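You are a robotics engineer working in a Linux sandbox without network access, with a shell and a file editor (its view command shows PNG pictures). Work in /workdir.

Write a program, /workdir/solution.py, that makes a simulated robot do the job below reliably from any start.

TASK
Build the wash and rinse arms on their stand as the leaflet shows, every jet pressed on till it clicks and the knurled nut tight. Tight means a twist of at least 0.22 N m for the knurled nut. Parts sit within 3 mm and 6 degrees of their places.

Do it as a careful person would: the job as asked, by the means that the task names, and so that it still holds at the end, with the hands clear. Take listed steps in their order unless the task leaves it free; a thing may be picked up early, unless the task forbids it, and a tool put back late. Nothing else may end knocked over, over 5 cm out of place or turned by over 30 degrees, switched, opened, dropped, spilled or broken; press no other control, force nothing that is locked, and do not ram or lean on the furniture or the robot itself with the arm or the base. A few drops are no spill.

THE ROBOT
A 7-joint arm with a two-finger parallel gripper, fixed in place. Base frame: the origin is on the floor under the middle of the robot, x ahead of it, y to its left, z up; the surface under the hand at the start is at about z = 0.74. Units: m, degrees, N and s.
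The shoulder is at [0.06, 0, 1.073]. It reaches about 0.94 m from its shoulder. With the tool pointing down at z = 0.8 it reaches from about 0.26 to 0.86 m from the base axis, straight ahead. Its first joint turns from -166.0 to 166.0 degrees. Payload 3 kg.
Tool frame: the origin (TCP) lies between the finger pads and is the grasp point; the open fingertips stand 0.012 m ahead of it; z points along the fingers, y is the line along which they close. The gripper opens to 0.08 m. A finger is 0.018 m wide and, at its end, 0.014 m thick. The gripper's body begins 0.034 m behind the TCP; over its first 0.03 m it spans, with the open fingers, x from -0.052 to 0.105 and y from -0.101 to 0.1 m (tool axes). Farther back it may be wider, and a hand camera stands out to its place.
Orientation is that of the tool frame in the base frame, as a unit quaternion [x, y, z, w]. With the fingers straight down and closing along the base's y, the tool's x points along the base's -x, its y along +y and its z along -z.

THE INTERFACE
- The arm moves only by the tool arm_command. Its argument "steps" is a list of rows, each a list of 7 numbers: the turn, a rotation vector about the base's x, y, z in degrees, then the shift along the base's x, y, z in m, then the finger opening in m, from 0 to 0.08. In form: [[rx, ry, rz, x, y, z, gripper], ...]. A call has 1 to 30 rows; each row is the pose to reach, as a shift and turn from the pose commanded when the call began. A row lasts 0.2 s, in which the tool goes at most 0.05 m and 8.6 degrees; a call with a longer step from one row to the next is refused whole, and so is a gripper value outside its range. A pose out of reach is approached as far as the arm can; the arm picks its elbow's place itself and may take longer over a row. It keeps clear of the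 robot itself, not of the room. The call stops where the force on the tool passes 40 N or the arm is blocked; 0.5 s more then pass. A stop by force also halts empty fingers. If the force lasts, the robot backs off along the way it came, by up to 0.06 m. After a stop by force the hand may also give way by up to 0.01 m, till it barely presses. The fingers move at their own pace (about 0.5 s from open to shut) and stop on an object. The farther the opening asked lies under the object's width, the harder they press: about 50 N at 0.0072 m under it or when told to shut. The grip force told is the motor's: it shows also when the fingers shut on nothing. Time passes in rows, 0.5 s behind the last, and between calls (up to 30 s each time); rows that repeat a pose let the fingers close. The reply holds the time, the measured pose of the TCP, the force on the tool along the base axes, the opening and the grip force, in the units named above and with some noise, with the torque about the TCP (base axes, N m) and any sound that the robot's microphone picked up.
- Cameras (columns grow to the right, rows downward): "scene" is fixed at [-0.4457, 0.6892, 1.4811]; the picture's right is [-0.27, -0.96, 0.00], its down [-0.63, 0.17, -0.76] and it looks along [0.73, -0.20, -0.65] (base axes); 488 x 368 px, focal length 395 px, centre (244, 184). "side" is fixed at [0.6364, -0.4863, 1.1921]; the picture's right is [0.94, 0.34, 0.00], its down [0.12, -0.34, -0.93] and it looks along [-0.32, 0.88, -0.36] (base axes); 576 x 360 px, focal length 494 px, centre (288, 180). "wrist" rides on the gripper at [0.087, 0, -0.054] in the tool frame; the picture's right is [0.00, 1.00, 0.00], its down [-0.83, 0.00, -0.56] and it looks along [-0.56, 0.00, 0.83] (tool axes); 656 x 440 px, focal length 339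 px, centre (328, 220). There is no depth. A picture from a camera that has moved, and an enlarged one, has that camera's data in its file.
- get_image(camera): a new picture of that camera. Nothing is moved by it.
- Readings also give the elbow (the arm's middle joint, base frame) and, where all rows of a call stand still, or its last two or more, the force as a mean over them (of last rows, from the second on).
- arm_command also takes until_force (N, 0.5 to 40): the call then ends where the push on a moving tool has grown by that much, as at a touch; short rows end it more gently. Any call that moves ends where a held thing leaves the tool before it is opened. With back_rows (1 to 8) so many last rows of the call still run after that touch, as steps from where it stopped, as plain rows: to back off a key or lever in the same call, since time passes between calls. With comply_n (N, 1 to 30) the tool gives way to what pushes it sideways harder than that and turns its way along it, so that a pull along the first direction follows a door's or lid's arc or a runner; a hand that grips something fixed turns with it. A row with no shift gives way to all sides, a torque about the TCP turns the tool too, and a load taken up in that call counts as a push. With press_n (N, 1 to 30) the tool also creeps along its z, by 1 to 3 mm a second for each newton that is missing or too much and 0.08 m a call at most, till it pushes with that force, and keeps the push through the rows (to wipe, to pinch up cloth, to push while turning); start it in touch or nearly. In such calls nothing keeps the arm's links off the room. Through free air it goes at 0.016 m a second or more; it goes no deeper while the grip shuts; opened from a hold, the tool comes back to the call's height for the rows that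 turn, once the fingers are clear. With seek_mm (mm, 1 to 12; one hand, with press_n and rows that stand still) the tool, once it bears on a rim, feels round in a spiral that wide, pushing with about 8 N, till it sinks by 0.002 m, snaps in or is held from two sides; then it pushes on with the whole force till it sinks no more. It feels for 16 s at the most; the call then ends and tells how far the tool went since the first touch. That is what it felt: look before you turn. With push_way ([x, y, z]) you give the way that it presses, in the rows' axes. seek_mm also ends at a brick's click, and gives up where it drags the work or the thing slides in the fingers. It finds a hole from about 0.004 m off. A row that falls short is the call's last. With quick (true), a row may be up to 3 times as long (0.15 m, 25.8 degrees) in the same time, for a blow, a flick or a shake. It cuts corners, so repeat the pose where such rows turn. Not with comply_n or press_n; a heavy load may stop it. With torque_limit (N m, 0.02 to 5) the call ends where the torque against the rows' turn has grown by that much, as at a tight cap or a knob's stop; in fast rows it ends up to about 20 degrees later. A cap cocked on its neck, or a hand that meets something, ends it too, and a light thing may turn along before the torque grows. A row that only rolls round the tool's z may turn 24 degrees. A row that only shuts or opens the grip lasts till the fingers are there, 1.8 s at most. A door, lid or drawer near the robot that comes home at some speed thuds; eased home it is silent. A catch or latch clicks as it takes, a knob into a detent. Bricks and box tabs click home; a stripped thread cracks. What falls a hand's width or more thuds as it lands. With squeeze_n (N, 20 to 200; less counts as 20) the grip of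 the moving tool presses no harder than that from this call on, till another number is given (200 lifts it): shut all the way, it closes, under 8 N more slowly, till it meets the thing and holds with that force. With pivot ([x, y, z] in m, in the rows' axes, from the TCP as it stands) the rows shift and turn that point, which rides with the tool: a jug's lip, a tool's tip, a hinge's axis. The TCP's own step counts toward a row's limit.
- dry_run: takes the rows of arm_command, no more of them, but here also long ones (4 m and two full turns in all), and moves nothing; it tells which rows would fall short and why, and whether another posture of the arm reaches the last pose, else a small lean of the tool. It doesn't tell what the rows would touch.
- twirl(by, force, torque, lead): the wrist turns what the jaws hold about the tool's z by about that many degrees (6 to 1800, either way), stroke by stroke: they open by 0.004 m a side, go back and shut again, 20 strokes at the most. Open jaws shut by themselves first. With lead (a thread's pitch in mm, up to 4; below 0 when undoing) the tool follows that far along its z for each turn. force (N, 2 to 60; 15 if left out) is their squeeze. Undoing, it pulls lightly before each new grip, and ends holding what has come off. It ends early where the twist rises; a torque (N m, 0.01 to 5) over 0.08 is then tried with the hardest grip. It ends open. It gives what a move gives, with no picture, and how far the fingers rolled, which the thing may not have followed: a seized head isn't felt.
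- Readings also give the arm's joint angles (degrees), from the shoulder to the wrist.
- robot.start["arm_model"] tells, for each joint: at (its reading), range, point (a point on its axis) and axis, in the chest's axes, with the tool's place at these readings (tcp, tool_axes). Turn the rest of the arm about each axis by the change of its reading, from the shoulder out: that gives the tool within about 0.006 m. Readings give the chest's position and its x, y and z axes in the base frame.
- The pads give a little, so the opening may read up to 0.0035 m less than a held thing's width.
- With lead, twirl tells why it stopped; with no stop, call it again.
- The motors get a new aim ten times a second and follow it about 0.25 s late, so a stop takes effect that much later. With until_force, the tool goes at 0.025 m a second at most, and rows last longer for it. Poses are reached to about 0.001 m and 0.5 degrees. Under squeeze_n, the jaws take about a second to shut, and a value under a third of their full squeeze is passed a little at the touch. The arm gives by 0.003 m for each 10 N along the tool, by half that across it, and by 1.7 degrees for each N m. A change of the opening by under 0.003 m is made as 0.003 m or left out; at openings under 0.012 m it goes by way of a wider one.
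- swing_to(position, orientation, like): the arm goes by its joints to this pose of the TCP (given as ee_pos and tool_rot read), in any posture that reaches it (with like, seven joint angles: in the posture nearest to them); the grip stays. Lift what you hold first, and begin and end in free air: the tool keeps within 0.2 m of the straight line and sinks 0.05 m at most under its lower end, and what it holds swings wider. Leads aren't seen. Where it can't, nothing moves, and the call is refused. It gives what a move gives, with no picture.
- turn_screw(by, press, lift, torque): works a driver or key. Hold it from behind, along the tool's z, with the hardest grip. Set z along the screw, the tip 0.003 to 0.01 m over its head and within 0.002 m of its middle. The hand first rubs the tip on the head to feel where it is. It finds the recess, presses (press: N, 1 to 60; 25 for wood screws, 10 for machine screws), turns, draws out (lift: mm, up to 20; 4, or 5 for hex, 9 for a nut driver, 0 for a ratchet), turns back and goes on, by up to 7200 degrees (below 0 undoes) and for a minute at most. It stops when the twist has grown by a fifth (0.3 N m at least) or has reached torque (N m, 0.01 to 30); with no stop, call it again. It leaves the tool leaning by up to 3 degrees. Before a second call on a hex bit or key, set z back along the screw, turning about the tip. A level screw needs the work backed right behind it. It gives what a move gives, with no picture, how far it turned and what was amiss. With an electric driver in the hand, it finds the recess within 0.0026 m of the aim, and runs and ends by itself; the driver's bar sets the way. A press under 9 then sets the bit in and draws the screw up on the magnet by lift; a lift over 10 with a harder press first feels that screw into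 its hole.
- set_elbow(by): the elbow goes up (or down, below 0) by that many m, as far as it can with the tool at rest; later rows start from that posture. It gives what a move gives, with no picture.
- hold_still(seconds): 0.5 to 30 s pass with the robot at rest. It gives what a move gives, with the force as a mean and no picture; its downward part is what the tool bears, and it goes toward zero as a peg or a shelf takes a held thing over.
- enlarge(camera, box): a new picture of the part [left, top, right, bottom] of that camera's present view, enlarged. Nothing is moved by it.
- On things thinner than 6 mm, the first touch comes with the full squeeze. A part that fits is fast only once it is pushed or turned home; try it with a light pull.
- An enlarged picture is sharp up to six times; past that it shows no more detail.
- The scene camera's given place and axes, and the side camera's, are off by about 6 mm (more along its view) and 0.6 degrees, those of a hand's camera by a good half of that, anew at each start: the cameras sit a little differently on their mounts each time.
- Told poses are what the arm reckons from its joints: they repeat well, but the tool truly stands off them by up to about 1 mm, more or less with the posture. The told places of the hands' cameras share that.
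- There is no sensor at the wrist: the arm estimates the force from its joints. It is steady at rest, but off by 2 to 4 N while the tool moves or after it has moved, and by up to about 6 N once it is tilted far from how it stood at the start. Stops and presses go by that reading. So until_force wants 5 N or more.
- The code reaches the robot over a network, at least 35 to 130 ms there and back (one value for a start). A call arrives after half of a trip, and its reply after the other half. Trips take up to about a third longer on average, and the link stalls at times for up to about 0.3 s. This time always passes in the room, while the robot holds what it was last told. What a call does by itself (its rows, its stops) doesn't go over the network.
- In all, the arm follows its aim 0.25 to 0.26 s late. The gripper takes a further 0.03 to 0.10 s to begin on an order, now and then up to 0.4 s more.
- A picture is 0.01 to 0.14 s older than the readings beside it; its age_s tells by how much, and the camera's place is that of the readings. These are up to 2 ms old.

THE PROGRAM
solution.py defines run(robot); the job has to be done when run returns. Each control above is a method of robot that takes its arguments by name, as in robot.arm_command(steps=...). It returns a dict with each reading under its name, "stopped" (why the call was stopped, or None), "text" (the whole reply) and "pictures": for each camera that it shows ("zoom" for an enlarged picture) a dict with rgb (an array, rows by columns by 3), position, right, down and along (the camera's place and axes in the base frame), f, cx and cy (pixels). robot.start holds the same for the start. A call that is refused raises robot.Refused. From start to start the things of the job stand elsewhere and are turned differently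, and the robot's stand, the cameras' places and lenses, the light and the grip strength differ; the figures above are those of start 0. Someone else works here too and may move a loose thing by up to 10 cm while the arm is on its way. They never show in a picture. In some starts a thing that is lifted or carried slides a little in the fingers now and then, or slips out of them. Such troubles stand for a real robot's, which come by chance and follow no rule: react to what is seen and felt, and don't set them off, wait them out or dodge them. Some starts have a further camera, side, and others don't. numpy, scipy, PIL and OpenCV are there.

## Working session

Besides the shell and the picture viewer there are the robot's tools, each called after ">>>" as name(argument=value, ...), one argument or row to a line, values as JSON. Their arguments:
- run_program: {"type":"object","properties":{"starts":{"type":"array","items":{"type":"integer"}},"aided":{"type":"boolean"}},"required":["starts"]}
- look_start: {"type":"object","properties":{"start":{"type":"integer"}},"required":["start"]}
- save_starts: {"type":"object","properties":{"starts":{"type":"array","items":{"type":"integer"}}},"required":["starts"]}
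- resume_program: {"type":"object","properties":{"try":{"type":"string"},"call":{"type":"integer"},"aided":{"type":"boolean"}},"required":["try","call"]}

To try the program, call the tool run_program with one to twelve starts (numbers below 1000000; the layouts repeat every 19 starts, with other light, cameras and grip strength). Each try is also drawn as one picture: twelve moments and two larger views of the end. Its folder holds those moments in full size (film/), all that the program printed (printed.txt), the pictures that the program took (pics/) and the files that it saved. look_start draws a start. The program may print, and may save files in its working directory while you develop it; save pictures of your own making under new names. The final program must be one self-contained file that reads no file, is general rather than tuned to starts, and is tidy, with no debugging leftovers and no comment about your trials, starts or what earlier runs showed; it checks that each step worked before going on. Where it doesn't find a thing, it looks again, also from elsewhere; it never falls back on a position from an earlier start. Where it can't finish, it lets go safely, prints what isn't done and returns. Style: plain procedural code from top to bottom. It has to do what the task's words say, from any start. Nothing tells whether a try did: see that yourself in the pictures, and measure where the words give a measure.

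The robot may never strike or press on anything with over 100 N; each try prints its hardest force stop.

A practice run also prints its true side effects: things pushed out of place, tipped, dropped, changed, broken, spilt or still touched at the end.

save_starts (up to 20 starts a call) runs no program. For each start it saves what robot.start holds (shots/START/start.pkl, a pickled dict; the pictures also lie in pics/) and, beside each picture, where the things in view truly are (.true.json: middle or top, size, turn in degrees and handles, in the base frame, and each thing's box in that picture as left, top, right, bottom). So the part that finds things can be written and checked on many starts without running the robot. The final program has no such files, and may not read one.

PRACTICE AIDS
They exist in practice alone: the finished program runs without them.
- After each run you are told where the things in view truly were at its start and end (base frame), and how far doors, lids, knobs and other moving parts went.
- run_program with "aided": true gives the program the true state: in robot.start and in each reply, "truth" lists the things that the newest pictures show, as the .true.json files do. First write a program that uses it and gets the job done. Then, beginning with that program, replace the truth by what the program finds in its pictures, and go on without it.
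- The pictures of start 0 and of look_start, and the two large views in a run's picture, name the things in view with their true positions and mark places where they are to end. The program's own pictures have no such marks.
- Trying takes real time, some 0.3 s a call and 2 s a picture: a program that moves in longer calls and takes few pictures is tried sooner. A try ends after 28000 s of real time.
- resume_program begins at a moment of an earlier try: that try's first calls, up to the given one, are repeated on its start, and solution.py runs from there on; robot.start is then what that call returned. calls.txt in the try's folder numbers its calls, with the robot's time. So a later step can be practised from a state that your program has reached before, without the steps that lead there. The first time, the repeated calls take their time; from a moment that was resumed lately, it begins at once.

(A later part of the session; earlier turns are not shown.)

```bash
cd /workdir && cat src/c_pictures.py src/d_arm.py
```

```text
# ---------------------------------------------------------------- pictures

def make_view(picture):
    left, _, right = np.linalg.svd(np.c_[picture["right"], picture["down"], picture["along"]])
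    told = frame(1000 * np.array(picture["position"]), left @ right)
    return Record(told=told, pose=told, tool=None, f=picture["f"], rgb=picture["rgb"],
                           centre=np.array([picture["cx"], picture["cy"]]), levels={},
                           blind=np.zeros(picture["rgb"].shape[:2], bool))


def place_view(job, view):
    """Works out where the tool and the wrist camera really were for a picture."""
    view.tool = nudge(view.told, job.told_error) @ inv(job.told_mount)
    view.pose = view.tool @ job.mount
    view.blind = cover(view, [carry(view.tool, finger) for finger in fingers(view.width)], 2)
    return view


def project(view, points):
    seen = (points - view.pose[:3, 3]) @ view.pose[:3, :3]
    return view.centre + view.f * seen[..., :2] / np.maximum(seen[..., 2:], 1)


def silhouette(view, points):
    return cv2.convexHull(np.clip(project(view, points), -1e4, 1e4).astype(np.float32))


def cover(view, solids, margin=0):
    """The pixels that these solids take up, grown by a margin."""
    mask = np.zeros(view.rgb.shape[:2], np.uint8)
    for solid in solids:
        cv2.fillConvexPoly(mask, silhouette(view, solid).astype(np.int32), 1)
    return cv2.dilate(mask, np.ones((2 * margin + 1,) * 2, np.uint8)) > 0


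def wrist_view(job, picture):
    view = make_view(picture)
    view.width, view.read = 1000 * job.reading["width"], tool_pose(job)
    return place_view(job, view)


def look(job, target=None, size=90):
    """A wrist picture and, given a target, an enlargement that shows size mm around it."""
    wide = wrist_view(job, job.robot.get_image(camera="wrist")["pictures"]["wrist"])
    if target is None:
        return [wide]
    whole = np.array(wide.rgb.shape[1::-1], float)
    zoom = np.clip(whole[1] * norm(target - wide.pose[:3, 3]) / (wide.f * size), 1.2, 6)
    half = whole / zoom / 2
    middle = np.clip(project(wide, target), half, whole - half)
    box = [float(side) for side in np.r_[middle - half, middle + half]]
    return [wide, wrist_view(job, job.robot.enlarge(camera="wrist", box=box)["pictures"]["zoom"])]


def softened(view, scale=1):
    """The picture shrunk by that scale and smoothed, and the slope that its grain has."""
    if scale not in view.levels:
        image = view.rgb.astype(np.float32)
        image = cv2.resize(image, None, fx=1 / scale, fy=1 / scale, interpolation=cv2.INTER_AREA)
        image = cv2.GaussianBlur(image, (0, 0), 0.8)
        view.levels[scale] = image, np.median(norm(image[::4, 2:] - image[::4, :-2], axis=2)) / 2
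    return view.levels[scale]


# ---------------------------------------------------------------- matching models to edges

def blocked(planes, points, eye):
    """Whether a convex solid lies between each point and the eye."""
    height = points @ planes[:, :3].T + planes[:, 3]
    rate = (eye - points) @ planes[:, :3].T
    crossing = -height / np.where(rate == 0, 1e-9, rate)
    return (np.where(rate < 0, crossing, 0).max(1, initial=0)
            < np.where(rate >= 0, crossing, 1).min(1, initial=1))


def outline(model, pose, view, spacing, others=()):
    """Points on the model's edges that show in the view, and the edges' normals in the picture."""
    eye = carry(inv(pose), view.pose[:3, 3])
    loops = []
    for k, solid in enumerate(model.solids):
        pixels = project(view, carry(pose, solid)).astype(np.float32)
        loops.append((solid[cv2.convexHull(pixels, returnPoints=False)[:, 0]], k))
    loops += [(line, -1) for line, side in model.lines
              if side == 0 or side * unit(eye - line.mean(0))[2] > 0.25]
    points, normals, owners = [], [], []
    for loop, k in loops:
        loop = np.vstack([loop, loop[:1]])
        steps = np.diff(project(view, carry(pose, loop)), axis=0)
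        along = np.r_[0, np.cumsum(norm(steps, axis=1))]
        stations = np.arange(spacing / 2, along[-1], max(spacing, along[-1] / 800))
        i = np.searchsorted(along, stations) - 1
        depth = np.maximum(carry(inv(view.pose) @ pose, loop)[:, 2], 1)
        near, far = (along[i + 1] - stations) / depth[i], (stations - along[i]) / depth[i + 1]
        points.append(loop[i] + (far / (near + far))[:, None] * (loop[i + 1] - loop[i]))
        normals.append(unit(steps[i]) @ [[0, -1], [1, 0]])
        owners.append(np.full(len(i), k))
    points, normals, owners = np.vstack(points), np.vstack(normals), np.concatenate(owners)
    pixels = project(view, carry(pose, points))
    shown = ((pixels > 4) & (pixels < np.array(view.rgb.shape[1::-1]) - 4)).all(1)
    shown &= points[:, 2] >= model.floor
    if model.solids:
        shown[shown] = ~view.blind[tuple(pixels[shown].astype(int).T[::-1])]
    probes = points + 0.25 * normals @ view.pose[:3, :2].T @ pose[:3, :3]
    probes += np.where(owners < 0, 0.8, -0.8)[:, None] * unit(eye - probes)
    for k, planes in enumerate(model.faces):
        tested = shown & (owners != k)
        shown[tested] = ~blocked(planes, probes[tested], eye)
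    for other, place in others:
        relative = inv(place) @ pose
        for planes in other.faces:
            shown[shown] = ~blocked(planes, carry(relative, probes[shown]), carry(relative, eye))
    return carry(pose, points[shown]), normals[shown]


def find_edges(image, grain, pixels, normals, reach):
    """How far along each normal the likeliest edge lies, and how distinct it is (0 to 1)."""
    steps = np.arange(-reach - 1.5, reach + 1.6, 0.5)
    tangents = normals @ [[0, 1], [-1, 0]]
    lanes = []
    for lane in (-1.5, 0, 1.5):
        at = (pixels + lane * tangents - 0.5)[:, None] + steps[:, None] * normals[:, None]
        lanes.append(cv2.remap(image, at.astype(np.float32), None, cv2.INTER_LINEAR,
                               borderMode=cv2.BORDER_REPLICATE))
    profile = sum(lanes) / 3
    slope = norm(profile[:, 4:] - profile[:, :-4], axis=2) / 2
    askew = norm(lanes[2] - lanes[0], axis=2)[:, 3:-3] / 3
    before, here, after = slope[:, :-2], slope[:, 1:-1], slope[:, 2:]
    distinct = here ** 2 / (here ** 2 + 6 * askew ** 2 + (2 * grain + 1) ** 2)
    distinct *= (here >= before) & (here >= after)
    steps = steps[3:-3]
    merit = distinct * here ** 0.3 * np.exp(-0.8 * (steps / reach) ** 2)
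    best = np.arange(len(pixels)), merit.argmax(1)
    bend = np.minimum(before + after - 2 * here, -1e-6)[best]
    return steps[best[1]] + 0.25 * np.clip((before - after)[best] / bend, -1, 1), distinct[best]


def edge_terms(model, pose, view, reach, others):
    """For each edge point: its motion with the pose, miss, distinctness, reach and weight."""
    pixel = norm(pose[:3, 3] - view.pose[:3, 3]) / view.f
    scale = 2 ** int(np.clip(np.ceil(np.log2(reach / pixel / 5)), 0, 4))
    points, normals = outline(model, pose, view, 4 * scale, others)
    if len(points) < 6:
        return np.zeros((0, 10))
    span = max(2.0, round(reach / pixel / scale))
    miss, distinct = find_edges(*softened(view, scale), project(view, points) / scale, normals, span)
    seen = carry(inv(view.pose), points)
    across = np.c_[normals, -(normals * seen[:, :2]).sum(1) / seen[:, 2]] @ view.pose[:3, :3].T
    size = scale * seen[:, 2] / view.f
    weight = min(0.25, 16 / len(points)) / (0.12 ** 2 + (0.3 * size) ** 2)
    return np.c_[across, np.radians(np.cross(points - pose[:3, 3], across)),
                 miss * size, distinct, span * size, weight]


def fit(model, pose, views, reaches, slack, axes=np.eye(3), others=()):
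    """Moves a model onto the edges within each reach in turn.

    The slack is how far the pose may be off along and about the axes. The result holds the pose,
    the share of the outline that met an edge, and how closely the edges fix the pose.
    """
    axes = np.kron(np.eye(2), axes)
    prior = axes @ np.diag(1 / np.square(slack)) @ axes.T
    moved = np.zeros(6)
    for reach in reaches:
        terms = np.vstack([edge_terms(model, pose, view, reach, others) for view in views])
        if not len(terms):
            return Record(pose=pose, score=0.0, firmness=prior)
        motion, (miss, distinct, span, weight) = terms[:, :6], terms[:, 6:].T
        step = np.zeros(6)
        for softness in (0.6, 0.35, 0.25):
            trust = weight * distinct / (1 + ((miss - motion @ step) / (softness * span)) ** 2)
            firmness = motion.T @ (trust[:, None] * motion) + prior
            step = np.linalg.solve(firmness, motion.T @ (trust * miss) - prior @ moved)
        moved += step
        pose = nudge(pose, step)
    met = distinct * np.exp(-((miss - motion @ step) / (0.6 * span)) ** 2)
    return Record(pose=pose, score=np.average(met, weights=weight), firmness=firmness)


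# ---------------------------------------------------------------- searching maps of the table

def make_area(origin, xs, ys, cell):
    """A map's extent: the pose of its first cell, the cell's size and the count of cells."""
    return Record(corner=origin @ shift(xs[0], ys[0]), cell=cell,
                           size=(int((xs[1] - xs[0]) / cell), int((ys[1] - ys[0]) / cell)))


def flatten(view, image, area, height):
    """An image of the view, laid out on the area at that height. What isn't seen is not a number."""
    plane = inv(view.pose) @ area.corner @ shift(z=height)
    rays = np.c_[area.cell * plane[:3, :2], plane[:3, 3]]
    lens = np.array([[view.f, 0, view.centre[0] - 0.5], [0, view.f, view.centre[1] - 0.5], [0, 0, 1]])
    image = np.array(image, np.float32)
    image[view.blind] = np.nan
    flat = cv2.warpPerspective(image, lens @ rays, area.size, borderValue=(np.nan,) * 4,
                               flags=cv2.INTER_LINEAR | cv2.WARP_INVERSE_MAP)
    depth = rays[2, 0] * np.arange(area.size[0]) + rays[2, 1] * np.arange(area.size[1])[:, None]
    flat[depth + rays[2, 2] < 20] = np.nan
    return flat


def peaks(score, apart, count):
    """The cells (column, row) of the highest local maxima."""
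    rows, columns = np.nonzero(score >= cv2.dilate(score, np.ones((apart, apart), np.uint8)))
    found = []
    for i in np.argsort(-score[rows, columns])[:20 * count]:
        if all(np.hypot(columns[i] - column, rows[i] - row) > apart / 2 for column, row in found):
            found.append((columns[i], rows[i]))
    return found[:count]


def sweep(area, maps, points, weights, yaws, count=1):
    """The level poses at which a pattern of weighted points answers the maps best."""
    half = int(norm(points, axis=1).max() / area.cell) + 2
    best = np.full(maps[0].shape, -np.inf, np.float32)
    best_yaw = np.zeros(best.shape)
    for yaw in yaws:
        cells = half + np.round(points @ spin("z", yaw)[:2, :2].T / area.cell).astype(int)
        score = 0
        for layer, weight in zip(maps, weights(yaw)):
            kernel = np.zeros((2 * half + 1,) * 2, np.float32)
            np.add.at(kernel, (cells[:, 1], cells[:, 0]), weight)
            score = score + cv2.filter2D(layer, -1, kernel, borderType=cv2.BORDER_CONSTANT)
        best_yaw[score > best] = yaw
        best = np.maximum(best, score)
    return [(best[row, column], area.corner @ shift(column * area.cell, row * area.cell)
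             @ spin("z", best_yaw[row, column])) for column, row in peaks(best, 15, count)]




def edge_maps(views, area, height):
    """The edges that the views agree on at that height, as the cosine and sine of twice their angle."""
    total = 0
    for view in views:
        dy, dx = np.gradient(flatten(view, np.log(softened(view)[0] + 20), area, height), axis=(0, 1))
        strength = (dx * dx + dy * dy).sum(2) + 0.06 ** 2
        layers = [(dx * dx - dy * dy).sum(2), (2 * dx * dy).sum(2), strength]
        total = total + np.nan_to_num(layers / strength)
    return [cv2.GaussianBlur(layer / (total[2] + 0.3), (0, 0), 1) for layer in total[:2]]


def spot_rim(views, rim, area, yaws, count):
    """The level poses at which a closed, level line follows the edges best, with a score each."""
    ends = np.roll(rim, -1, axis=0)
    pieces = [np.linspace(start, end, int(norm(end - start) / 2) + 1, endpoint=False)
              for start, end in zip(rim, ends)]
    angles = np.repeat([heading(way) + 90 for way in ends - rim], [len(piece) for piece in pieces])

    def weights(yaw):
        doubled = np.radians(2 * (angles + yaw))
        return np.array([np.cos(doubled), np.sin(doubled)]) / len(angles)

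    return sweep(area, edge_maps(views, area, rim[0, 2]), np.vstack(pieces)[:, :2], weights, yaws, count)


def mosaic(views, images, area, height):
    """The median of the views' images on the area, and zero where fewer than two of them see it."""
    layers = np.sort([flatten(view, image, area, height) for view, image in zip(views, images)], axis=0)
    count = np.isfinite(layers).sum(0, keepdims=True)
    middle = [np.take_along_axis(layers, np.maximum(count - odd, 0) // 2, 0) for odd in (0, 1)]
    return np.where(count > 1, np.mean(middle, axis=0), 0)[0]
# ---------------------------------------------------------------- the arm and the room for it

def fingers(width):
    """Each finger as two convex solids in the tool frame."""
    pad = grid((-9, 9), (0, 14.5), (-6, 12))
    root = np.vstack([grid((-9, 9), (4, 15), [-6]), grid((-11, 11), (4, 27), [-34])])
    return [(solid + [0, width / 2, 0]) * [1, side, 1] for side in (1, -1) for solid in (pad, root)]


def hand_points(width):
    """Points on the hand, each with the room that it needs as a fourth value."""
    tips = np.vstack([grid((-9, -3, 3, 9), (0, 7, 14), [12]), grid((-9, 0, 9), (0, 7, 15), (3, -6)),
                      grid((-10, 0, 10), (4, 21), [-16]), grid((-11, 0, 11), (6, 27), [-26])])
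    tips += [0, width / 2, 0]
    body = [grid(np.linspace(-19, 19, 5), np.linspace(-101, 101, 25), [-34])]
    body += [grid((-x, x), np.linspace(-101, 101, 21), [z]) for x, z in ((23, -45), (25, -58))]
    body += [grid((-x, x), np.linspace(-101, 101, 9), [z]) for x, z in ((28, -75), (32, -95))]
    body += [grid((-52, -44, -36, -28), (-16, -8, 0, 8, 16), [-46]),
             grid([-52], (-16, 0, 16), (-58, -70, -83))]
    body += [grid([x], (-12, 0, 12), [z]) for x, z in (
        (45, -88), (60, -81), (75, -75), (77, -64), (87, -57), (98, -51), (105, -61), (111, -71))]
    wrist = lathe([(50, z) for z in range(-110, -280, -40)], corners=8)
    groups = ((np.vstack([tips, tips * [1, -1, 1]]), 1), (np.vstack(body), 3), (wrist, 15))
    return np.vstack([np.c_[points, np.full(len(points), room)] for points, room in groups])


def make_room(job, solids):
    """Obstacles that reach down to the floor, so that a hand clear of them can go straight up."""
    planes = [np.array([[0, 0, 1, -job.table]])]
    for solid in solids:
        hull = faces(np.vstack([solid, solid * [1, 1, 0]]))
        planes.append(hull[hull[:, 2] > -0.5])
    starts = np.cumsum([0] + [len(group) for group in planes[:-1]])
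    return Record(planes=np.vstack(planes).astype(np.float32), starts=starts)


def clearance(room, pose, points):
    """The least room to spare for points (with their needs) that ride on a pose."""
    placed = np.c_[carry(pose, points[:, :3]), np.ones(len(points))].astype(np.float32)
    distances = np.maximum.reduceat(room.planes @ placed.T, room.starts, axis=0)
    return (distances.min(0) - points[:, 3]).min()


def arm_pose(job, joints):
    """The tool's pose, and each joint's point and axis, at these joint angles."""
    arm, link, points, axes = job.arm, job.arm.chest, [], []
    for angle, point, axis in zip(joints - arm.at, arm.points, arm.axes):
        points.append(carry(link, point))
        axes.append(link[:3, :3] @ axis)
        rotation = turn(angle * axis)
        link = link @ frame(point - rotation @ point, rotation)
    return link @ arm.tool, np.array(points), np.array(axes)


def bearing(job, point):
    """The direction from the robot's shoulder to a point."""
    return heading(point - carry(job.arm.chest, job.arm.points[0]))


def solve_arm(job, tool, joints=None):
    """Joint angles for a tool pose, with the elbow up and off all limits, or None."""
    low, high = job.arm.range.T + [[4, 4, 100, 26, 40, 8, 6], [-4, -4, -100, -6, -40, -8, -6]]
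    if joints is None:
        outward = bearing(job, tool[:3, 3])
        wrist = (outward + 180 - attitude(tool)[0] - job.arm.range[6, 0] + 16) % 360
        joints = np.array([outward, 20, 0, 105, 0, 55, wrist + job.arm.range[6, 0] - 16])
    ease, scale = np.array([1, 1, 0.1, 1, 1, 1, 1]), np.array([0.2, 0.2, 0.2, 1, 1, 1])
    for _ in range(30):
        joints = np.clip(joints, low, high)
        pose, points, axes = arm_pose(job, joints)
        error = scale * difference(tool, pose)
        if norm(error) < 0.05:
            return joints
        motion = (scale * np.c_[np.radians(np.cross(axes, pose[:3, 3] - points)), axes]).T
        step = ease * (motion.T @ np.linalg.solve(motion * ease @ motion.T + 1e-3 * np.eye(6), error))
        joints = joints + step * min(1, 25 / abs(step).max())
    return None


def reachable(job, room, tool, joints=None):
    """Joint angles for a tool pose at which the forearm is clear as well, or None."""
    joints = solve_arm(job, tool, joints)
    if joints is None:
        return None
    points = arm_pose(job, joints)[1]
    forearm = np.c_[np.linspace(points[3], points[5], 5), np.full(5, 80)]
    return joints if clearance(room, np.eye(4), forearm) > 0 else None


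# ---------------------------------------------------------------- moving

def tool_pose(job):
    return frame(1000 * np.array(job.reading["ee_pos"]),
                 Rotation.from_quat(job.reading["tool_rot"]).as_matrix())


def take_reading(job, reading):
    job.reading = reading
    job.sounds += reading.get("heard", "") + " "
    if job.held and 1000 * reading["width"] < job.held.width - 4:
        job.held = None
        raise Setback("the part left the fingers")


def follow(job, path, **options):
    """Sends the tool through the poses, a row each. Returns why it stopped early, if it did."""
    for first in range(0, len(path), 20):
        start, changes = job.aim, [difference(pose, job.aim) for pose in path[first:first + 20]]
        rows = [[float(value) for value in (*change[3:], *change[:3] / 1000, job.opening / 1000)]
                for change in changes]
        reading = job.robot.arm_command(steps=rows, **options)
        job.aim, job.reading = nudge(start, changes[-1]), reading
        stopped = reading["stopped"]
        if stopped:
            job.aim = tool_pose(job)
            if "row's line" in stopped:
                way = unit(changes[-1][:3])
                job.aim = frame(way * (way @ (job.aim - start)[:3, 3])) @ start
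        take_reading(job, reading)
        if stopped:
            return stopped
    return None


def line(start, goal, stride=45, way=0):
    """Poses along a straight line. With way at 1, the hand turns the long way round."""
    turned = wrap(attitude(goal) - attitude(start))
    turned[0] -= way * 360 * np.sign(turned[0])
    travel = goal[:3, 3] - start[:3, 3]
    count = int(max(norm(travel) / stride, (abs(turned[0]) + norm(turned[1:])) / 8.2)) + 1
    return [pointing(start[:3, 3] + share * travel, *(attitude(start) + share * turned))
            for share in np.arange(1, count + 1) / count]


def move(job, goal, stride=45, settle=0):
    """A straight move through free air."""
    stopped = follow(job, line(job.aim, goal, stride) + [goal] * settle)
    if stopped:
        raise Setback(stopped)


def touch(job, goal, force=7, stride=2):
    """A slow, straight move that ends at a touch. Tells whether it met something."""
    return follow(job, line(job.aim, goal, stride), until_force=force) is not None


def set_opening(job, opening):
    job.opening = float(np.clip(opening, 0, 80))
    follow(job, [job.aim] * 3)


def at_height(pose, z):
    return shift(z=z - pose[2, 3]) @ pose


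def passable(job, room, points, start, stops, way):
    """The path through the stops, if it is within reach and clear between the first and last."""
    path, joints = [], np.array(job.reading["joint angles"], float)
    for k, stop in enumerate(stops):
        last = path[-1] if path else start
        if norm(difference(stop, last)) < 0.01:
            continue
        upright = norm(difference(stop, last)[[0, 1, 3, 4, 5]]) < 0.01
        turns = way if k == len(stops) - 2 else 0
        if not upright and any(clearance(room, pose, points) < 8 for pose in line(last, stop, 15, turns)):
            return None
        path += line(last, stop, way=turns)
    for pose in path:
        joints = reachable(job, room, pose, joints)
        if joints is None:
            return None
    return path


def travel(job, goal):
    """Takes the hand, and what it holds, to a pose: straight, or else up, across and down."""
    room, start, points = make_room(job, obstacles(job)), job.aim, hand_points(job.opening)
    if job.held:
        points = np.vstack([hand_points(job.held.width), carry_points(job.held)])
    lowest = max(start[2, 3], goal[2, 3])
    heights = np.arange(lowest, max(lowest + 1, job.table + 340), 20)
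    routes = [[goal, goal]] + [[at_height(start, z), at_height(goal, z), goal] for z in heights]
    for z in heights[::2]:
        for outward in (bearing(job, (start + goal)[:3, 3] / 2), bearing(job, start[:3, 3])):
            inward = carry(job.arm.chest @ spin("z", outward), (520, 0, 0))
            yaw = attitude(start)[0] + outward - bearing(job, start[:3, 3])
            routes.append([at_height(start, z), at_height(pointing(inward, yaw), z),
                           at_height(goal, z), goal])
    final = solve_arm(job, goal)
    if final is not None:
        joints = job.reading["joint angles"]
        needed = final[0] - final[6] - joints[0] + joints[6]
        for stops in routes:
            before = start if len(stops) < 4 else stops[1]
            made = wrap(attitude(before)[0] - attitude(start)[0])
            way = int(abs(needed - made - wrap(attitude(goal)[0] - attitude(before)[0])) > 180)
            path = passable(job, room, points, start, stops, way)
            if path is not None:
                stopped = follow(job, path + [goal] * 2)
                if stopped:
                    raise Setback(stopped)
                return
    raise Setback("no free way for the hand")
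```

```bash
cd /workdir && cat src/e_scene.py src/f_parts.py src/y_main.py; echo ------; cat dev/y2.py; echo ------; cat dev/lib.py; echo -----; cat dev/e3.py; echo ----; cat truths.py
```

```text
# ---------------------------------------------------------------- finding the stand

def colours(view):
    """The smoothed red, green and blue of a view."""
    return np.moveaxis(softened(view)[0] + 4, 2, 0)


def steel_blue(view):
    red, green, blue = colours(view)
    return (blue > 1.45 * red) & (green > 1.15 * red) & (blue > 1.1 * green) & (blue < 2 * green)


def spot_stand(job, views):
    """Likely poses of the stand, from the blue crosses in the views, with a score each."""
    area = make_area(shift(z=job.table), (-500, 1000), (-950, 950), 5)
    points = grid(np.arange(-170, 171, 5), np.arange(-145, 146, 5), [0])[:, :2]
    outside = np.minimum((abs(points) - (144, 25)).max(1), (abs(points) - (25, 120)).max(1))
    weight = (outside < 0) / np.sum(outside < 0) - 0.7 * (outside > 10) / np.sum(outside > 10)
    found = []
    for view in views:
        layer = np.nan_to_num(flatten(view, steel_blue(view), area, 12))
        found += sweep(area, [layer], points, lambda yaw: [weight], range(0, 180, 4))
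    return sorted(found, key=lambda entry: -entry[0])


def facing_away(job, stand):
    """Of the stand's two like poses, the one whose y axis points away from the robot."""
    away = abs(wrap(heading(stand[:3, 1]) - bearing(job, stand[:3, 3]))) < 90
    return stand if away else stand @ spin("z", 180)


def viewpoint(job, target, distance, swing, tilt):
    """The tool pose that has the camera look at a target, from the robot's side turned by swing."""
    tool = pointing((0, 0, 0), bearing(job, target) + 180 + swing, tilt)
    return frame(target - carry(tool @ job.mount, (0, 0, distance))) @ tool


def sighting(view, found, jitter):
    """A fit in the camera's frame, with weights that allow for the jitter of the tool's pose."""
    lever = np.eye(6)
    lever[:3, 3:] = np.radians(np.cross(np.eye(3), (found.pose - view.tool)[:3, 3])).T
    spread = inv(found.firmness) + lever @ np.diag(np.repeat(jitter, 3) ** 2) @ lever.T
    return view.tool, inv(view.pose) @ found.pose, np.linalg.cholesky(inv(spread)).T


def calibrate(job, stand_looks, finger_looks):
    """Finds how the wrist camera really sits, and the stand's pose, from looks at stand and fingers."""
    views, told_mount = sum(stand_looks + finger_looks, []), job.told_mount

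    def told_misses(x):
        tools = [nudge(view.told, x[:6]) @ inv(nudge(told_mount, x[6:])) for view in views]
        return np.concatenate([difference(tool, view.read) * [1, 1, 1, 5, 5, 5]
                               for tool, view in zip(tools, views)] + [0.02 * x])

    def mount_misses(x):
        mount, stand = nudge(job.told_mount, x[:6]), nudge(job.stand, np.r_[x[6:9], 0, 0, x[9]])
        misses = [weights @ difference(tool @ mount @ seen, stand) for tool, seen, weights in stands]
        misses += [difference(tool @ mount @ seen, tool)[:3] / 0.2 for tool, seen in pads]
        return np.concatenate(misses + [x[:6] / [5, 5, 5, 0.4, 0.4, 0.4]])

    x = least_squares(told_misses, np.zeros(12)).x
    job.told_error, job.told_mount = x[:6], nudge(told_mount, x[6:])
    for reaches in ((12, 8, 5, 3, 1.5, 1), (2, 1, 0.7), (1, 0.7, 0.5)):
        stands, pads = [], []
        for view in views:
            place_view(job, view)
        for group in stand_looks:
            found = fit(STAND, job.stand, group, reaches, (10, 10, 10, 2, 2, 3))
            if found.score > 0.4:
                stands.append(sighting(group[0], found, (0.2, 0.04)))
        if len(stands) < 3:
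            raise Setback("the stand isn't seen clearly")
        for group in finger_looks if reaches[0] < 3 else ():
            tool = group[0].tool
            found = fit(finger_marks(group[0].width), tool, group, reaches, (2, 2, 2) + (0.01,) * 3)
            pads.append((tool, inv(group[0].pose) @ found.pose))
        x = least_squares(mount_misses, np.zeros(10), loss="soft_l1").x
        job.mount, job.stand = nudge(job.told_mount, x[:6]), nudge(job.stand, np.r_[x[6:9], 0, 0, x[9]])
    job.table = job.stand[2, 3]



# ---------------------------------------------------------------- finding the parts

def placed(model, pose):
    return [carry(pose, solid) for solid in model.solids]


def built(job):
    """The stand and the parts on it, each with its pose."""
    return [(STAND, job.stand)] + [(part.model, job.stand @ part.pose) for part in job.built]


def obstacles(job, without=None):
    things = built(job) + job.furniture
    things += [(part.model, part.pose) for part in job.loose if part is not without and part.exact]
    solids = []
    for model, pose in things:
        solids += [solid[::len(solid) // 32 + 1] for solid in placed(model, pose)]
    for part in job.loose:
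        if part is not without and not part.exact:
            reach = part.model.radius + 4
            solids.append(carry(part.pose, lathe([(reach, 0), (reach, part.model.half + 3)], corners=10)))
    return solids


def surface(job, point):
    """The height of the table or mat under a point."""
    on_mat = any((abs(carry(inv(pose), point)[:2]) < MAT.solids[0].max(0)[:2]).all()
                 for model, pose in job.furniture if model is MAT)
    return job.table + 8 * on_mat


def go_look(job, target, distance, swing, tilt, size=None):
    """Looks at a target from as near to the wanted viewpoint as the hand can get."""
    room, hand = make_room(job, obstacles(job)), hand_points(job.opening)
    changes = grid((0, 40, 80, 130), (0, -20, 20, -40, 40), (0, -15, 15, -30))
    for farther, aside, tipped in changes[np.argsort(norm(changes / (2, 1, 1), axis=1), kind="stable")]:
        tool = viewpoint(job, target, distance + farther, swing + aside, tilt + tipped)
        eye = (tool @ job.mount)[:3, 3]
        sight = np.c_[np.linspace(target + 45 * unit(eye - target), eye, 12), np.full(12, 5)]
        if (clearance(room, np.eye(4), sight) > 0 and clearance(room, tool, hand) > 15
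                and reachable(job, room, tool) is not None):
            travel(job, tool)
            return look(job, None if size is None else target, size)
    return []


def hide(views, things):
    for view in views:
        for model, pose in things:
            view.blind |= cover(view, placed(model, pose), 1)


def find_furniture(job, views, area):
    """The leaflet, by its lower edge, and the two mats."""
    behind = make_area(job.stand, (-500, 500), (100, 420), 2.5)
    _, pose = spot_rim(views, grid((-210, 210), [0], [5.5]), behind, np.arange(-45, 45), 1)[0]
    leaflet = fit(LEAFLET, pose, views, (20, 12, 6, 4, 2.5, 1.5), (20, 5, 0.01, 0.001, 0.001, 2), pose[:3, :3])
    job.furniture = [(LEAFLET, leaflet.pose)]
    hide(views, job.furniture + built(job))
    for _, pose in spot_rim(views, MAT.solids[0][[1, 3, 7, 5]], area, np.arange(0, 180, 2), 2):
        job.furniture.append((MAT, fit(MAT, pose, views, (6, 4, 2.5, 1.5), (5, 5, 0.01, 0.001, 0.001, 2)).pose))


def find_arm(model, views, area):
    middle = shift(z=8 + model.half)
    spots = spot_rim(views, carry(middle, model.lines[0][0]), area, np.arange(0, 180, 2), 5)
    fits = [fit(model, pose @ middle, views, (6, 4, 2.5, 1.5), (8, 5, 4, 3, 4, 2), pose[:3, :3])
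            for _, pose in spots]
    return max(fits, key=lambda found: found.score)


def tones(image):
    """Brightness, red less green and blue less green, as logarithms."""
    return np.log(image + 15.0) @ [[1 / 3, 1, 0], [1 / 3, -1, -1], [1 / 3, 0, 1]]


def table_maps(views, area, height):
    """Maps of the colour, of how it stands out from its surroundings, and of the edges."""
    backgrounds = []
    for view in views:
        span = 52 * view.f * -view.pose[2, 2] / (view.pose[2, 3] - area.corner[2, 3])
        backgrounds.append(cv2.medianBlur(view.rgb, 2 * int(span / 2) + 1))
    images = [softened(view)[0] for view in views]
    contrast = [np.log((image + 15) / (background + 15.0)) for image, background in zip(images, backgrounds)]
    return Record(area=area, height=height, tone=mosaic(views, map(tones, images), area, height),
                  odd=np.minimum(norm(mosaic(views, contrast, area, height), axis=2) / 0.8, 1),
                  edges=edge_maps(views, area, height))


def spot_round(job, model, maps, count):
    """The places that are most like a round part in colour and outline, with a score each."""
    tint, spread = model.tint
    likeness = maps.odd * np.exp(-0.5 * (((maps.tone - job.table_tone - tint) / spread) ** 2).sum(2))
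    radius = round(model.radius / maps.area.cell)
    steps = np.arange(-3 * radius, 3 * radius + 1) * maps.area.cell / model.radius
    offsets = steps + 1j * steps[:, None]
    disc, around = abs(offsets) < 1, abs(abs(offsets) - 2.35) < 0.65
    rim = (abs(abs(offsets) - 1.15) < 0.35) * np.exp(2j * np.angle(offsets))
    roundness = cv2.filter2D(maps.edges[0], -1, rim.real) + cv2.filter2D(maps.edges[1], -1, rim.imag)
    score = (cv2.filter2D(likeness, -1, disc / disc.sum()) * np.maximum(roundness, 0) / abs(rim).sum()
             * np.exp(-3 * cv2.filter2D(maps.odd, -1, around / around.sum())))
    return [(score[row, column], carry(maps.area.corner, (column * maps.area.cell, row * maps.area.cell, 0)))
            for column, row in peaks(score, 4 * radius - 1, count)]


def list_parts(job, views):
    """Works out what lies where from views of the whole table."""
    area = make_area(job.stand, (-600, 600), (-340, 420), 2.5)
    find_furniture(job, views, area)
    wanted = [model for model, _, _ in STEPS[len(job.built):]]
    job.loose = []
    for model in (LONG_ARM, SHORT_ARM):
        if model in wanted:
            found = find_arm(model, views, area)
            job.loose.append(Record(model=model, pose=found.pose, exact=True, score=found.score))
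            hide(views, [(model, found.pose)])
    maps = table_maps(views, make_area(job.stand, (-600, 600), (-340, 420), 2), 14)
    job.table_tone = np.median(maps.tone[maps.tone[..., 0] > 0], axis=0)
    for model in (RED_JET, BLUE_JET, NUT, BLACK_JET, WASHER, BUSH):
        spots = spot_round(job, model, maps, 10) if model in wanted else []
        spots = [(score, point) for score, point in spots if score > 0.012
                 and all(norm((part.pose[:3, 3] - point)[:2]) > 15 for part in job.loose)
                 and all(kind is not model or norm((place - point)[:2]) > 15 for kind, place in job.barren)]
        for score, point in spots[:wanted.count(model)]:
            point[2] = surface(job, point) + model.half + 8 * (model is WASHER)
            job.loose.append(Record(model=model, pose=frame(point), exact=False, score=score))


def survey(job):
    """Looks over the whole table, from other sides each time."""
    job.surveys += 1
    swings, views = np.array((-45, 0, 45)) + (-15, 0, 20)[job.surveys % 3], []
    for k, x in enumerate((-330, 0, 330)):
        for swing in swings[::(-1) ** k]:
            views += go_look(job, carry(job.stand, (x, 10, 0)), 430, swing, 8)
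    list_parts(job, views)
    return views

def begin(robot):
    model, start = robot.start["arm_model"], robot.start
    arm = Record(at=np.array(model["at"]), range=np.array(model["range"]),
                          points=1000 * np.array(model["point"]), axes=unit(np.array(model["axis"])),
                          chest=frame(1000 * np.array(start["chest position"])),
                          tool=frame(1000 * np.array(model["tcp"]),
                                     Rotation.from_matrix(np.transpose(model["tool_axes"])).as_matrix()))
    job = Record(robot=robot, arm=arm, reading=start, opening=80.0, held=None, sounds="",
                          table=740.0, told_error=np.zeros(6), built=[], furniture=[], loose=[], barren=[],
                 surveys=0)
    job.aim = tool_pose(job)
    job.mount = job.told_mount = inv(job.aim) @ make_view(start["pictures"]["wrist"]).told
    return job


------

import pickle, time
from types import SimpleNamespace
def strip(v): return SimpleNamespace(**{**vars(v),'levels':{}})
def start_up(job):
    robot=job.robot
    found=spot_stand(job,[make_view(p) for p in robot.start['pictures'].values()])
    S=facing_away(job,found[0][1])
    T=viewpoint(job,S[:3,3],450,0,12); q=solve_arm(job,T)
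    job.reading=robot.swing_to(position=[float(x) for x in T[:3,3]/1000],orientation=[float(x) for x in Rotation.from_matrix(T[:3,:3]).as_quat()],like=[float(x) for x in q]); job.aim=T
    first=look(job)
    sc,S=spot_stand(job,first)[0]
    job.stand=fit(STAND,facing_away(job,S),first,(16,10,6,3,2),(15,15,10,.001,.001,5)).pose
    looks=[first]+[go_look(job,carry(job.stand,(0,0,45)),d,sw,tilt,150) for d,sw,tilt in ((270,120,-10),(250,55,10),(270,-10,-10),(250,-70,10))]
    fl=[]
    for w in (25,60):
        set_opening(job,w); fl.append(look(job,job.aim[:3,3],w+15))
    set_opening(job,80)
    calibrate(job,[l for l in looks if l],fl)
def run(robot):
    job=begin(robot); log={}
    start_up(job)
    print(list(robot.get_image(camera='wrist').keys()))
    log['survey']=[strip(v) for v in survey(job)]
    log['parts']=[]
    for part in job.loose:
        t=part.pose[:3,3]; arm=part.model.family=='arm'
        L=[]
        for sw,tilt in ((-50,-10),(50,5),(130,0)):
            try: L.append([strip(v) for v in go_look(job,t,250 if arm else 180,sw,tilt,170 if arm else 70)])
            except Setback as e: print(part.model.name,sw,e)
        log['parts'].append((part.model.name,part.pose,part.score,L))
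    log['job']={k:getattr(job,k) for k in ('stand','table','mount','told_mount','told_error','table_tone')}
    log['job']['arm']=SimpleNamespace(**vars(job.arm)); log['furniture']=[p for m,p in job.furniture]
    pickle.dump(log,open('close.pkl','wb'))
    print(len(job.loose),job.reading['time_s'])
------
import glob,pickle,sys,time,json
sys.path.insert(0,'/workdir')
for _f in sorted(glob.glob('/workdir/src/[a-y]*.py')):
    exec(compile(open(_f).read(),_f,'exec'),globals())
import truths
from types import SimpleNamespace
np.set_printoptions(suppress=True,precision=2,linewidth=200)
STARTS=[0,1,3,4,6,7,8,9,12,14,16,18]
def load_survey(s):
    log=pickle.load(open(f'/workdir/runs/012_start{s}/survey.pkl','rb'))
    job=SimpleNamespace(arm=log['arm'],table=740.0,told_error=np.zeros(6),mount=log['mount'],told_mount=log['mount'])
    return job,log
def flat(groups): return [v for g in groups for v in g]
def draw(view,items,scale=1,others=()):
    im=cv2.resize(view.rgb[:,:,::-1].copy(),None,fx=scale,fy=scale,interpolation=cv2.INTER_CUBIC)
    for k,(m,p) in enumerate(items):
        P,N=outline(m,p,view,4/scale,others)
        for u in project(view,P)*scale:
            cv2.circle(im,(int(u[0]*8-4),int(u[1]*8-4)),5,[(0,255,255),(255,0,255),(0,255,0),(255,255,0)][k%4],-1,cv2.LINE_AA,3)
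    return im
def sheet(path,ims,cols):
    h=max(i.shape[0] for i in ims);w=max(i.shape[1] for i in ims)
    g=[]
    for i in ims:
        c=np.zeros((h,w,3),np.uint8);c[:i.shape[0],:i.shape[1]]=i if i.ndim==3 else i[...,None];g.append(c)
    while len(g)%cols: g.append(np.zeros_like(g[0]))
    cv2.imwrite(path,np.vstack([np.hstack(g[k:k+cols]) for k in range(0,len(g),cols)]))
def load_cal(s): return pickle.load(open(f'/workdir/tmp/cal{s}.pkl','rb'))
def start_views(s):
    st=pickle.load(open(f'/workdir/shots/{s}/start.pkl','rb'))
    return {k:make_view(p) for k,p in st['pictures'].items()}
def tune(build,D,cases,steps,reaches,slack,verbose=True):
    """cases: list of [pose,views]; coordinate search on the mean fit score"""
    D=dict(D)
    def ev(D,keep=False):
        m=build(**D); t=0
        for c in cases:
            f=fit(m,c[0],c[1],reaches,slack); t+=f.score
            if keep: c[0]=f.pose
        return t/len(cases)
    for scale in (1,.5):
        for k,st in steps.items():
            xs=D[k]+st*scale*np.arange(-2,3); ys=np.array([ev({**D,k:x}) for x in xs])
            i=ys.argmax(); D[k]=float(xs[i])
            if 0<i<4: D[k]+=float(st*scale*.5*(ys[i-1]-ys[i+1])/(ys[i-1]-2*ys[i]+ys[i+1]))
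            ev(D,True)
            if verbose: print(k,round(D[k],2),ys.round(3))
    return D
MODELS={m.name:m for m in (WASHER,BUSH,NUT,BLACK_JET,RED_JET,BLUE_JET,LONG_ARM,SHORT_ARM)}
def load_close(s,run='013'):
    log=pickle.load(open(f'/workdir/runs/{run}_start{s}/close.pkl','rb'))
    job=Record(**log['job'],built=[],barren=[],loose=[]); job.furniture=list(zip((LEAFLET,MAT,MAT),log['furniture']))
    return job,log
-----
from lib import *
def rest_poses(model):
    return [spin('z',yaw)@spin('y',tilt) for tilt in model.rests for yaw in (range(0,360 if model.family=='jet' else 180,36) if 0<tilt<180 else [0])]
def pose_fit(job,model,pose,L,verbose=False):
    wide=[g[0] for g in L]; zoom=[g[1] for g in L]
    area=make_area(frame((*pose[:2,3],job.table)),(-70,70),(-70,70),1.5)
    maps=table_maps(wide,area,pose[2,3]-job.table)
    spots=[(sc,p) for sc,p in spot_round(job,model,maps,4) if norm((p-pose[:3,3])[:2])<22]
    sc,p=spots[0] if spots else (0,pose[:3,3].copy())
    p[2]=pose[2,3]
    others=[(m,q) for m,q in job.furniture if m is MAT]
    F=[fit(model,frame(p)@R,zoom,(5,3.5,2.2),(5,5,5,15,15,15)) for R in rest_poses(model)]
    F=sorted(F,key=lambda f:-f.score)[:6]
    F=sorted([fit(model,f.pose,zoom,(2,1.5,1,.7,.5),(2,2,2,10,10,10),others=others) for f in F],key=lambda f:-f.score)
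    rival=[f.score for f in F if (f.pose[:3,2]@F[0].pose[:3,2] if model.family=='jet' else abs(f.pose[:3,2]@F[0].pose[:3,2]))<.94]
    return F[0],(rival+[0])[0],sc,p
if __name__=='__main__':
  sel=eval(sys.argv[2]) if len(sys.argv)>2 else (0,1)
  out={}
  for s in eval(sys.argv[1]):
    job,log=load_close(s); T=truths.load(s); t0=time.time(); row=[]
    for i,(n,p,sc,L) in enumerate(log['parts']):
        m=MODELS[n]; L=[L[k] for k in sel if k<len(L) and L[k]]
        if m.family=='arm': continue
        f,rival,sc,c=pose_fit(job,m,p,L); out[s,i]=f.pose
        d=[norm(1000*np.array(t['centre'])-f.pose[:3,3]) for t in T]; k=np.argmin(d)
        tr='d%.1f t%d'%(d[k],T[k]['tilt']) if d[k]<15 else '-'
        low=carry(f.pose,m.solids[0])[:,2].min()-job.table
        row.append('%s[%d] sp%.2f/%.0f %.2f/%.2f t%.0f lo%.1f (%s)'%(n[:5],len(L),sc,norm(c-f.pose[:3,3]),f.score,rival,lean(f.pose),low,tr))
        for g in L:
            for v in g: v.levels={}
    print(s,round(time.time()-t0),'s\n  '+'\n  '.join(' | '.join(row[k:k+4]) for k in range(0,len(row),4)))
  pickle.dump(out,open('../tmp/poses.pkl','wb'))
----
import json,glob,numpy as np
def load(s):
    out={}
    for f in glob.glob(f'/workdir/shots/{s}/pics/*.true.json'):
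        for t in json.load(open(f))['things']:
            out[(t['name'],tuple(t['centre']))]=t
    return list(out.values())
if __name__=='__main__':
  for s in range(19):
    T=load(s)
    st=[t for t in T if 'stand' in t['name']][0]
    print('START',s,'stand',st['centre'],st['yaw'],'r=%.2f az=%.0f'%(np.hypot(st['centre'][0]-.06,st['centre'][1]),np.degrees(np.arctan2(st['centre'][1],st['centre'][0]-.06))),len(T))
    a=np.radians(st['yaw']);R=np.array([[np.cos(a),np.sin(a)],[-np.sin(a),np.cos(a)]])
    row=[]
    for t in sorted(T,key=lambda t:t['name']):
        if t is st: continue
        p=R@(np.array(t['centre'][:2])-st['centre'][:2])
        row.append('%s(%.0f,%.0f,z%.0f,t%d,r%.0f)'%(t['name'].split()[0][:5],p[0]*1e3,p[1]*1e3,(t['centre'][2]-.74)*1e3,t['tilt'],100*np.hypot(t['centre'][0]-.06,t['centre'][1])))
    print('   ',' '.join(row))
```

```bash
cd /workdir && ls runs; ls runs/013_start0 | head; cat dev/x7.py; cat dev/x8.py; cat dev/base1.py; cat dev/e2.py dev/e4.py dev/e5.py
```

```text
002_start2
003_start2
004_start2
005_start2
006_start3
007_start14
007_start9
008_start13
009_start13
010_start13
011_start13
012_start0
012_start1
012_start12
012_start14
012_start16
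012_start18
012_start3
012_start4
012_start6
012_start7
012_start8
012_start9
013_start0
013_start11
013_start12
013_start16
013_start4
013_start9
calls.txt
close.pkl
film
film.png
pics
printed.txt
solution.py
def thread(robot,name,p,R,drop):
    r=go(robot,p-[0,0,drop],R,until_force=6,step=.004)
    if r['stopped']:
        snap(robot,name,p)
        go(robot,H.p+[0,0,.003])
        for a in np.arange(6)*np.pi/3:
            q=p+.0012*np.array([np.cos(a),np.sin(a),0])
            go(robot,[q[0],q[1],H.p[2]])
            r=go(robot,q-[0,0,drop],R,until_force=6,step=.004)
            if not r['stopped']: return
            go(robot,H.p+[0,0,.003])
def run(robot):
    T,S,A,ex,ey,ez=setup(robot)
    get=lambda n:sorted([t for t in T if n in t['name']],key=lambda t:(t['centre']-S)@ex)
    go(robot,S+.15*ez)
    # more jets: force for the snap
    for i,(t,x) in enumerate(zip([t for t in get('black') if t['centre'][2]<.77][:3],(.047,.113,.148))):
        P=np.array(t['centre']); R=down(A+180)
        G=P.copy(); G[2]=t['foot_top_z'][0]+.014
        sw(robot,G+.12*ez,R); go(robot,G+.03*ez,R,w=.034); go(robot,G,R); go(robot,w=.008,hold=2)
        N=S+x*ex; R=down(A)
        go(robot,G+.12*ez); sw(robot,N+.13*ez,R); go(robot,N+.078*ez,R);go(robot,hold=2)
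        r=go(robot,N+.06*ez,R,until_force=6,step=.002)
        for k in range(12):
            if 'heard' in r: break
            r=go(robot,H.p-.001*ez,hold=1,tag='push')
        snap(robot,f'2{i}c_j',N+.06*ez,4)
        go(robot,H.p+.002*ez,hold=1,tag='pull')
        go(robot,w=.034,hold=1); go(robot,N+.14*ez,R)
    t=get('bush')[0]; P=np.array(t['centre']); R=down(A-90); G=P.copy(); G[2]=t['foot_top_z'][1]-.003
    sw(robot,G+.12*ez,R); go(robot,G+.04*ez,R,w=.045); snap(robot,'30_b',P); go(robot,G,R); go(robot,w=.01,hold=2); snap(robot,'31_b',P)
    go(robot,G+.14*ez); go(robot,S+.16*ez); go(robot,S+.127*ez,hold=2); snap(robot,'32_b',S+.11*ez)
    thread(robot,'33_b',H.p,R,.015); go(robot,H.p*[1,1,0]+(.74+.074)*ez,until_force=8); snap(robot,'34_b',S+.07*ez); go(robot,w=.045,hold=1); go(robot,S+.16*ez)
    t=get('short')[0]; P=np.array(t['centre']); a=np.radians(t['yaw']); e=np.array([np.cos(a),np.sin(a),0]); 
    if e@ey>0: e=-e
    R=down(np.degrees(np.arctan2(e[1],e[0])))
    G=P-.035*e; G[2]=.748+.015
    sw(robot,G+.14*ez,R); go(robot,G+.04*ez,R,w=.045); snap(robot,'40_l',P,1.5)
    go(robot,G,R); go(robot,w=.0,hold=2)
    go(robot,G+.14*ez,R); r=note(robot.hold_still(seconds=1),'still'); snap(robot,'41_l',P+.14*ez,1.5)
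    R=down(A-90)
    go(robot,S+.035*ey+.16*ez,R); go(robot,S+.035*ey+.123*ez,R,hold=2); snap(robot,'42_l',S+.11*ez,1.5)
    thread(robot,'43_l',H.p,R,.012)
    go(robot,H.p*[1,1,0]+(.74+.085)*ez,until_force=8,step=.004); snap(robot,'44_l',S+.08*ez,1.5)
    go(robot,w=.045,hold=1); go(robot,H.p+.08*ez)
    P=np.array(get('washer')[1]['centre']); P[2]=.7585; R=down(A-90)
    sw(robot,P+.12*ez,R); go(robot,P+.04*ez,R,w=.055); go(robot,P+.006*ez,R); go(robot,w=.025,hold=2); snap(robot,'50_w',P)
    go(robot,P+.15*ez,R); go(robot,S+.15*ez,R); go(robot,S+.115*ez,R,hold=2)
    thread(robot,'51_w',H.p,R,.012); go(robot,H.p*[1,1,0]+(.74+.0995)*ez); go(robot,w=.055,hold=1);snap(robot,'52_w',S+.09*ez); go(robot,S+.16*ez)
    # nut by colour
    Q=S+.28*ex-.08*ey
    for d,k in ((.3,1),(.16,3)):
        R=down(A-90,34); H.p=Q-d*R@ALONG-R@CAM; sw(robot,H.p,R)
        c=robot.get_image(camera='wrist')['pictures']['wrist']; im=cv2.GaussianBlur(c['rgb'],(0,0),1.5).astype(float)
        cv2.imwrite(f'60_n{k}.png',c['rgb'][...,::-1])
        m=((im[...,0]>1.9*im[...,2])&(im[...,1]>1.4*im[...,2])&(im[...,0]>im[...,1])&(im[...,0]>30)).astype(np.uint8)
        n,l,st,ce=cv2.connectedComponentsWithStats(m); i=1+np.argmax(st[1:,4]); u,v=st[i,:2]+st[i,2:4]/2
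        ray=c['along']+(u-c['cx'])/c['f']*np.array(c['right'])+(v-c['cy'])/c['f']*np.array(c['down'])
        Q=c['position']+ray*(.757-c['position'][2])/ray[2]; print(Q)
    R=down(A-90); sw(robot,Q+.1*ez,R); go(robot,Q+.04*ez,w=.06); snap(robot,'61_n',Q)
    go(robot,Q+.006*ez); go(robot,w=.025,hold=2); snap(robot,'62_n',Q)
    go(robot,Q+.15*ez); go(robot,S+.15*ez); go(robot,S+.125*ez,hold=2); snap(robot,'63_n',S+.11*ez)
def run(robot):
    T,S,A,ex,ey,ez=setup(robot); H.w=.025
    H.p=S+.125*ez
    r=go(robot,S+.105*ez,until_force=6,step=.002); snap(robot,'70_n',S+.1*ez)
    for i in range(8):
        r=robot.twirl(by=720 if i else 360,force=15,torque=0.35,lead=1.5); H.p,H.R=pose(r); note(r,'twirl'); print(r['text'][r['text'].find('chest axes'):]); snap(robot,f'7{i+1}_n',S+.1*ez)
        if r['stopped']: break
    H.w=r['width']
    go(robot,w=.025,hold=2)
    for k in range(6):
        go(robot,R=H.R@Rot.from_euler('z',2,degrees=True).as_matrix(),hold=2,tag='twist')
    go(robot,w=.05,hold=2)
    go(robot,S+.16*ez)
    for i,x in enumerate((-.047,-.148,.113)):
        t=min([t for t in T if 'jet' in t['name']],key=lambda t:np.linalg.norm(t['centre']-(S+x*ex+.06*ez)))
        N=np.array(t['centre']); R=down(A+(180 if x<0 else 0))
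        sw(robot,N+.09*ez,R); go(robot,w=0,hold=2); go(robot,N+.027*ez)
        r=go(robot,N+.015*ez,R,until_force=5,step=.001)
        for k in range(14):
            if 'heard' in r: break
            r=go(robot,H.p-.001*ez,hold=1,tag='push')
        go(robot,N+.09*ez)
class H: pass
def pose(r): return np.array(r['ee_pos']),Rot.from_quat(r['tool_rot']).as_matrix()
def note(r,tag):
    H.r=r
    p,R=pose(r)
    if r['stopped'] and 'measured one' in r['stopped']: H.p,H.R=p,R
    print(tag,'|',np.round(r['ee_pos'],4),'err',((p-H.p)*1e3).round(1),Rot.from_matrix(R@H.R.T).as_rotvec(degrees=True).round(1),'F',r['wrist_force'],'T',r['wrist_torque'],'w',r['width'],r['grip_force'],'t',r['time_s'],{k:v for k,v in r.items() if k not in ('stopped','text','time_s','ee_pos','tool_rot','wrist_force','wrist_torque','width','grip_force','joint angles','elbow','chest position','chest axes','pictures','truth','arm_model','stops so far') and 'joints allow' not in k})
    return r
def go(robot,p=None,R=None,w=None,step=.045,hold=0,tag='go',**k):
    p0,R0=H.p,H.R
    if w is not None: H.w=w
    d=np.zeros(3) if p is None else np.array(p)-p0
    v=np.zeros(3) if R is None else Rot.from_matrix(R@R0.T).as_rotvec(degrees=True)
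    n=int(max(1,np.ceil(np.linalg.norm(d)/step),np.ceil(np.linalg.norm(v)/8)))
    rows=[[*map(float,np.r_[v,d]*min(1,(i+1)/n)),H.w] for i in range(n+hold)]
    r=robot.arm_command(steps=rows,**k)
    t=1
    if r['stopped'] and d@d>0: t=(r['ee_pos']-p0)@d/(d@d)
    H.p=p0+t*d; H.R=Rot.from_rotvec(v*t,degrees=True).as_matrix()@R0
    if 'press_n' in k: H.p=np.array(r['ee_pos'])
    return note(r,tag)
def sw(robot,p,R):
    az=np.degrees(np.arctan2(p[1],p[0]-.06)); yaw=np.degrees(np.arctan2(R[0,1],-R[1,1]))
    j7=(az+180-yaw+225)%360-225
    H.p,H.R=np.array(p),R
    return note(swing(robot,p,R,like=[float(az),20,0,110,0,50,float(j7)]),'swing')
def snap(robot,name,P,k=3,cams=('wrist','side')):
    for cam in cams:
        g=robot.get_image(camera=cam); c=g['pictures'][cam]; h,w=c['rgb'].shape[:2]
        kk=k if cam=='wrist' else 5
        u,v=proj(c,P); a,b=w/kk/2,h/kk/2
        u=min(max(u,a),w-a); v=min(max(v,b),h-b)
        z=robot.enlarge(camera=cam,box=[float(u-a),float(v-b),float(u+a),float(v+b)])
        cv2.imwrite(f'{name}_{cam}.png',cv2.resize(z['pictures']['zoom']['rgb'][...,::-1],(656,440)))
        if cam=='wrist':
            H.log.append((name,{k:v for k,v in H.r.items() if k!='pictures'},c,[z['pictures']['zoom']],z.get('truth')))
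            pickle.dump(H.log,open('log.pkl','wb'))
def setup(robot):
    H.r=robot.start; H.w=robot.start['width']; H.log=[]; H.p,H.R=pose(H.r)
    T=robot.start['truth']
    st=[t for t in T if 'stand' in t['name']][0]
    S=np.array(st['centre']); S[2]=.74; A=st['yaw']; a=np.radians(A)
    return T,S,A,np.array([np.cos(a),np.sin(a),0]),np.array([-np.sin(a),np.cos(a),0]),np.array([0,0,1.])
from lib import *
ims=[]
for s,idx in ((0,(4,5,8,9,14,15,17)),(9,(2,6,8,13,14,16,17))):
    job,log=load_close(s)
    for i in idx:
        n,p,sc,L=log['parts'][i]
        for g in L:
            if g: ims.append(cv2.resize(g[1].rgb[50:390,158:498,::-1],None,fx=.62,fy=.62,interpolation=cv2.INTER_AREA))
            else: ims.append(np.zeros((10,10,3),np.uint8))
sheet('../tmp/a.png',ims,9)
from lib import *
job,log=load_close(9); j0,_=load_cal(9)
print(job.stand[:3,3],heading(job.stand[:3,0]),j0.stand[:3,3],heading(j0.stand[:3,0]))
print(difference(job.mount,job.told_mount),difference(j0.mount,j0.told_mount),job.told_error,j0.told_error)
for v in log['survey']:
    a=v.pose.copy(); place_view(job,v); f=fit(STAND,job.stand,[v],(8,5,3,2),(5,5,.1,.001,.001,2)); print('survey',round(f.score,2),difference(f.pose,job.stand),difference(v.tool,v.read))
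from lib import *
for s in STARTS:
    job,log=load_cal(s); out=[]
    for g in log['finger'][:2]:
        T=g[0].tool; F=[fit(finger_marks(g[0].width),T@shift(.5,.3,z),g,(1.5,1,.6),(1,1,2,.01,.01,.01),T[:3,:3]) for z in np.arange(-9,9.1,1.5)]
        d=np.array([(inv(T)@f.pose)[2,3] for f in F]); sc=np.array([f.score for f in F])
        out.append('best z %.2f sc %.2f rival %.2f'%(d[sc.argmax()],sc.max(),sc[abs(d)>1].max()))
    print(s,out)
ims=[]
for s in (0,4,11,16):
    job,log=load_close(s)
    for n,p,sc,L in log['parts']:
        if n=='nut': ims+=[g[1].rgb[:,108:548,::-1] for g in L]
        if n=='red jet' and s==11 and not all(L): ims+=[g[1].rgb[:,108:548,::-1] for g in L if g]
sheet('../tmp/a.png',[cv2.resize(i,None,fx=.85,fy=.85) for i in ims],5)
```

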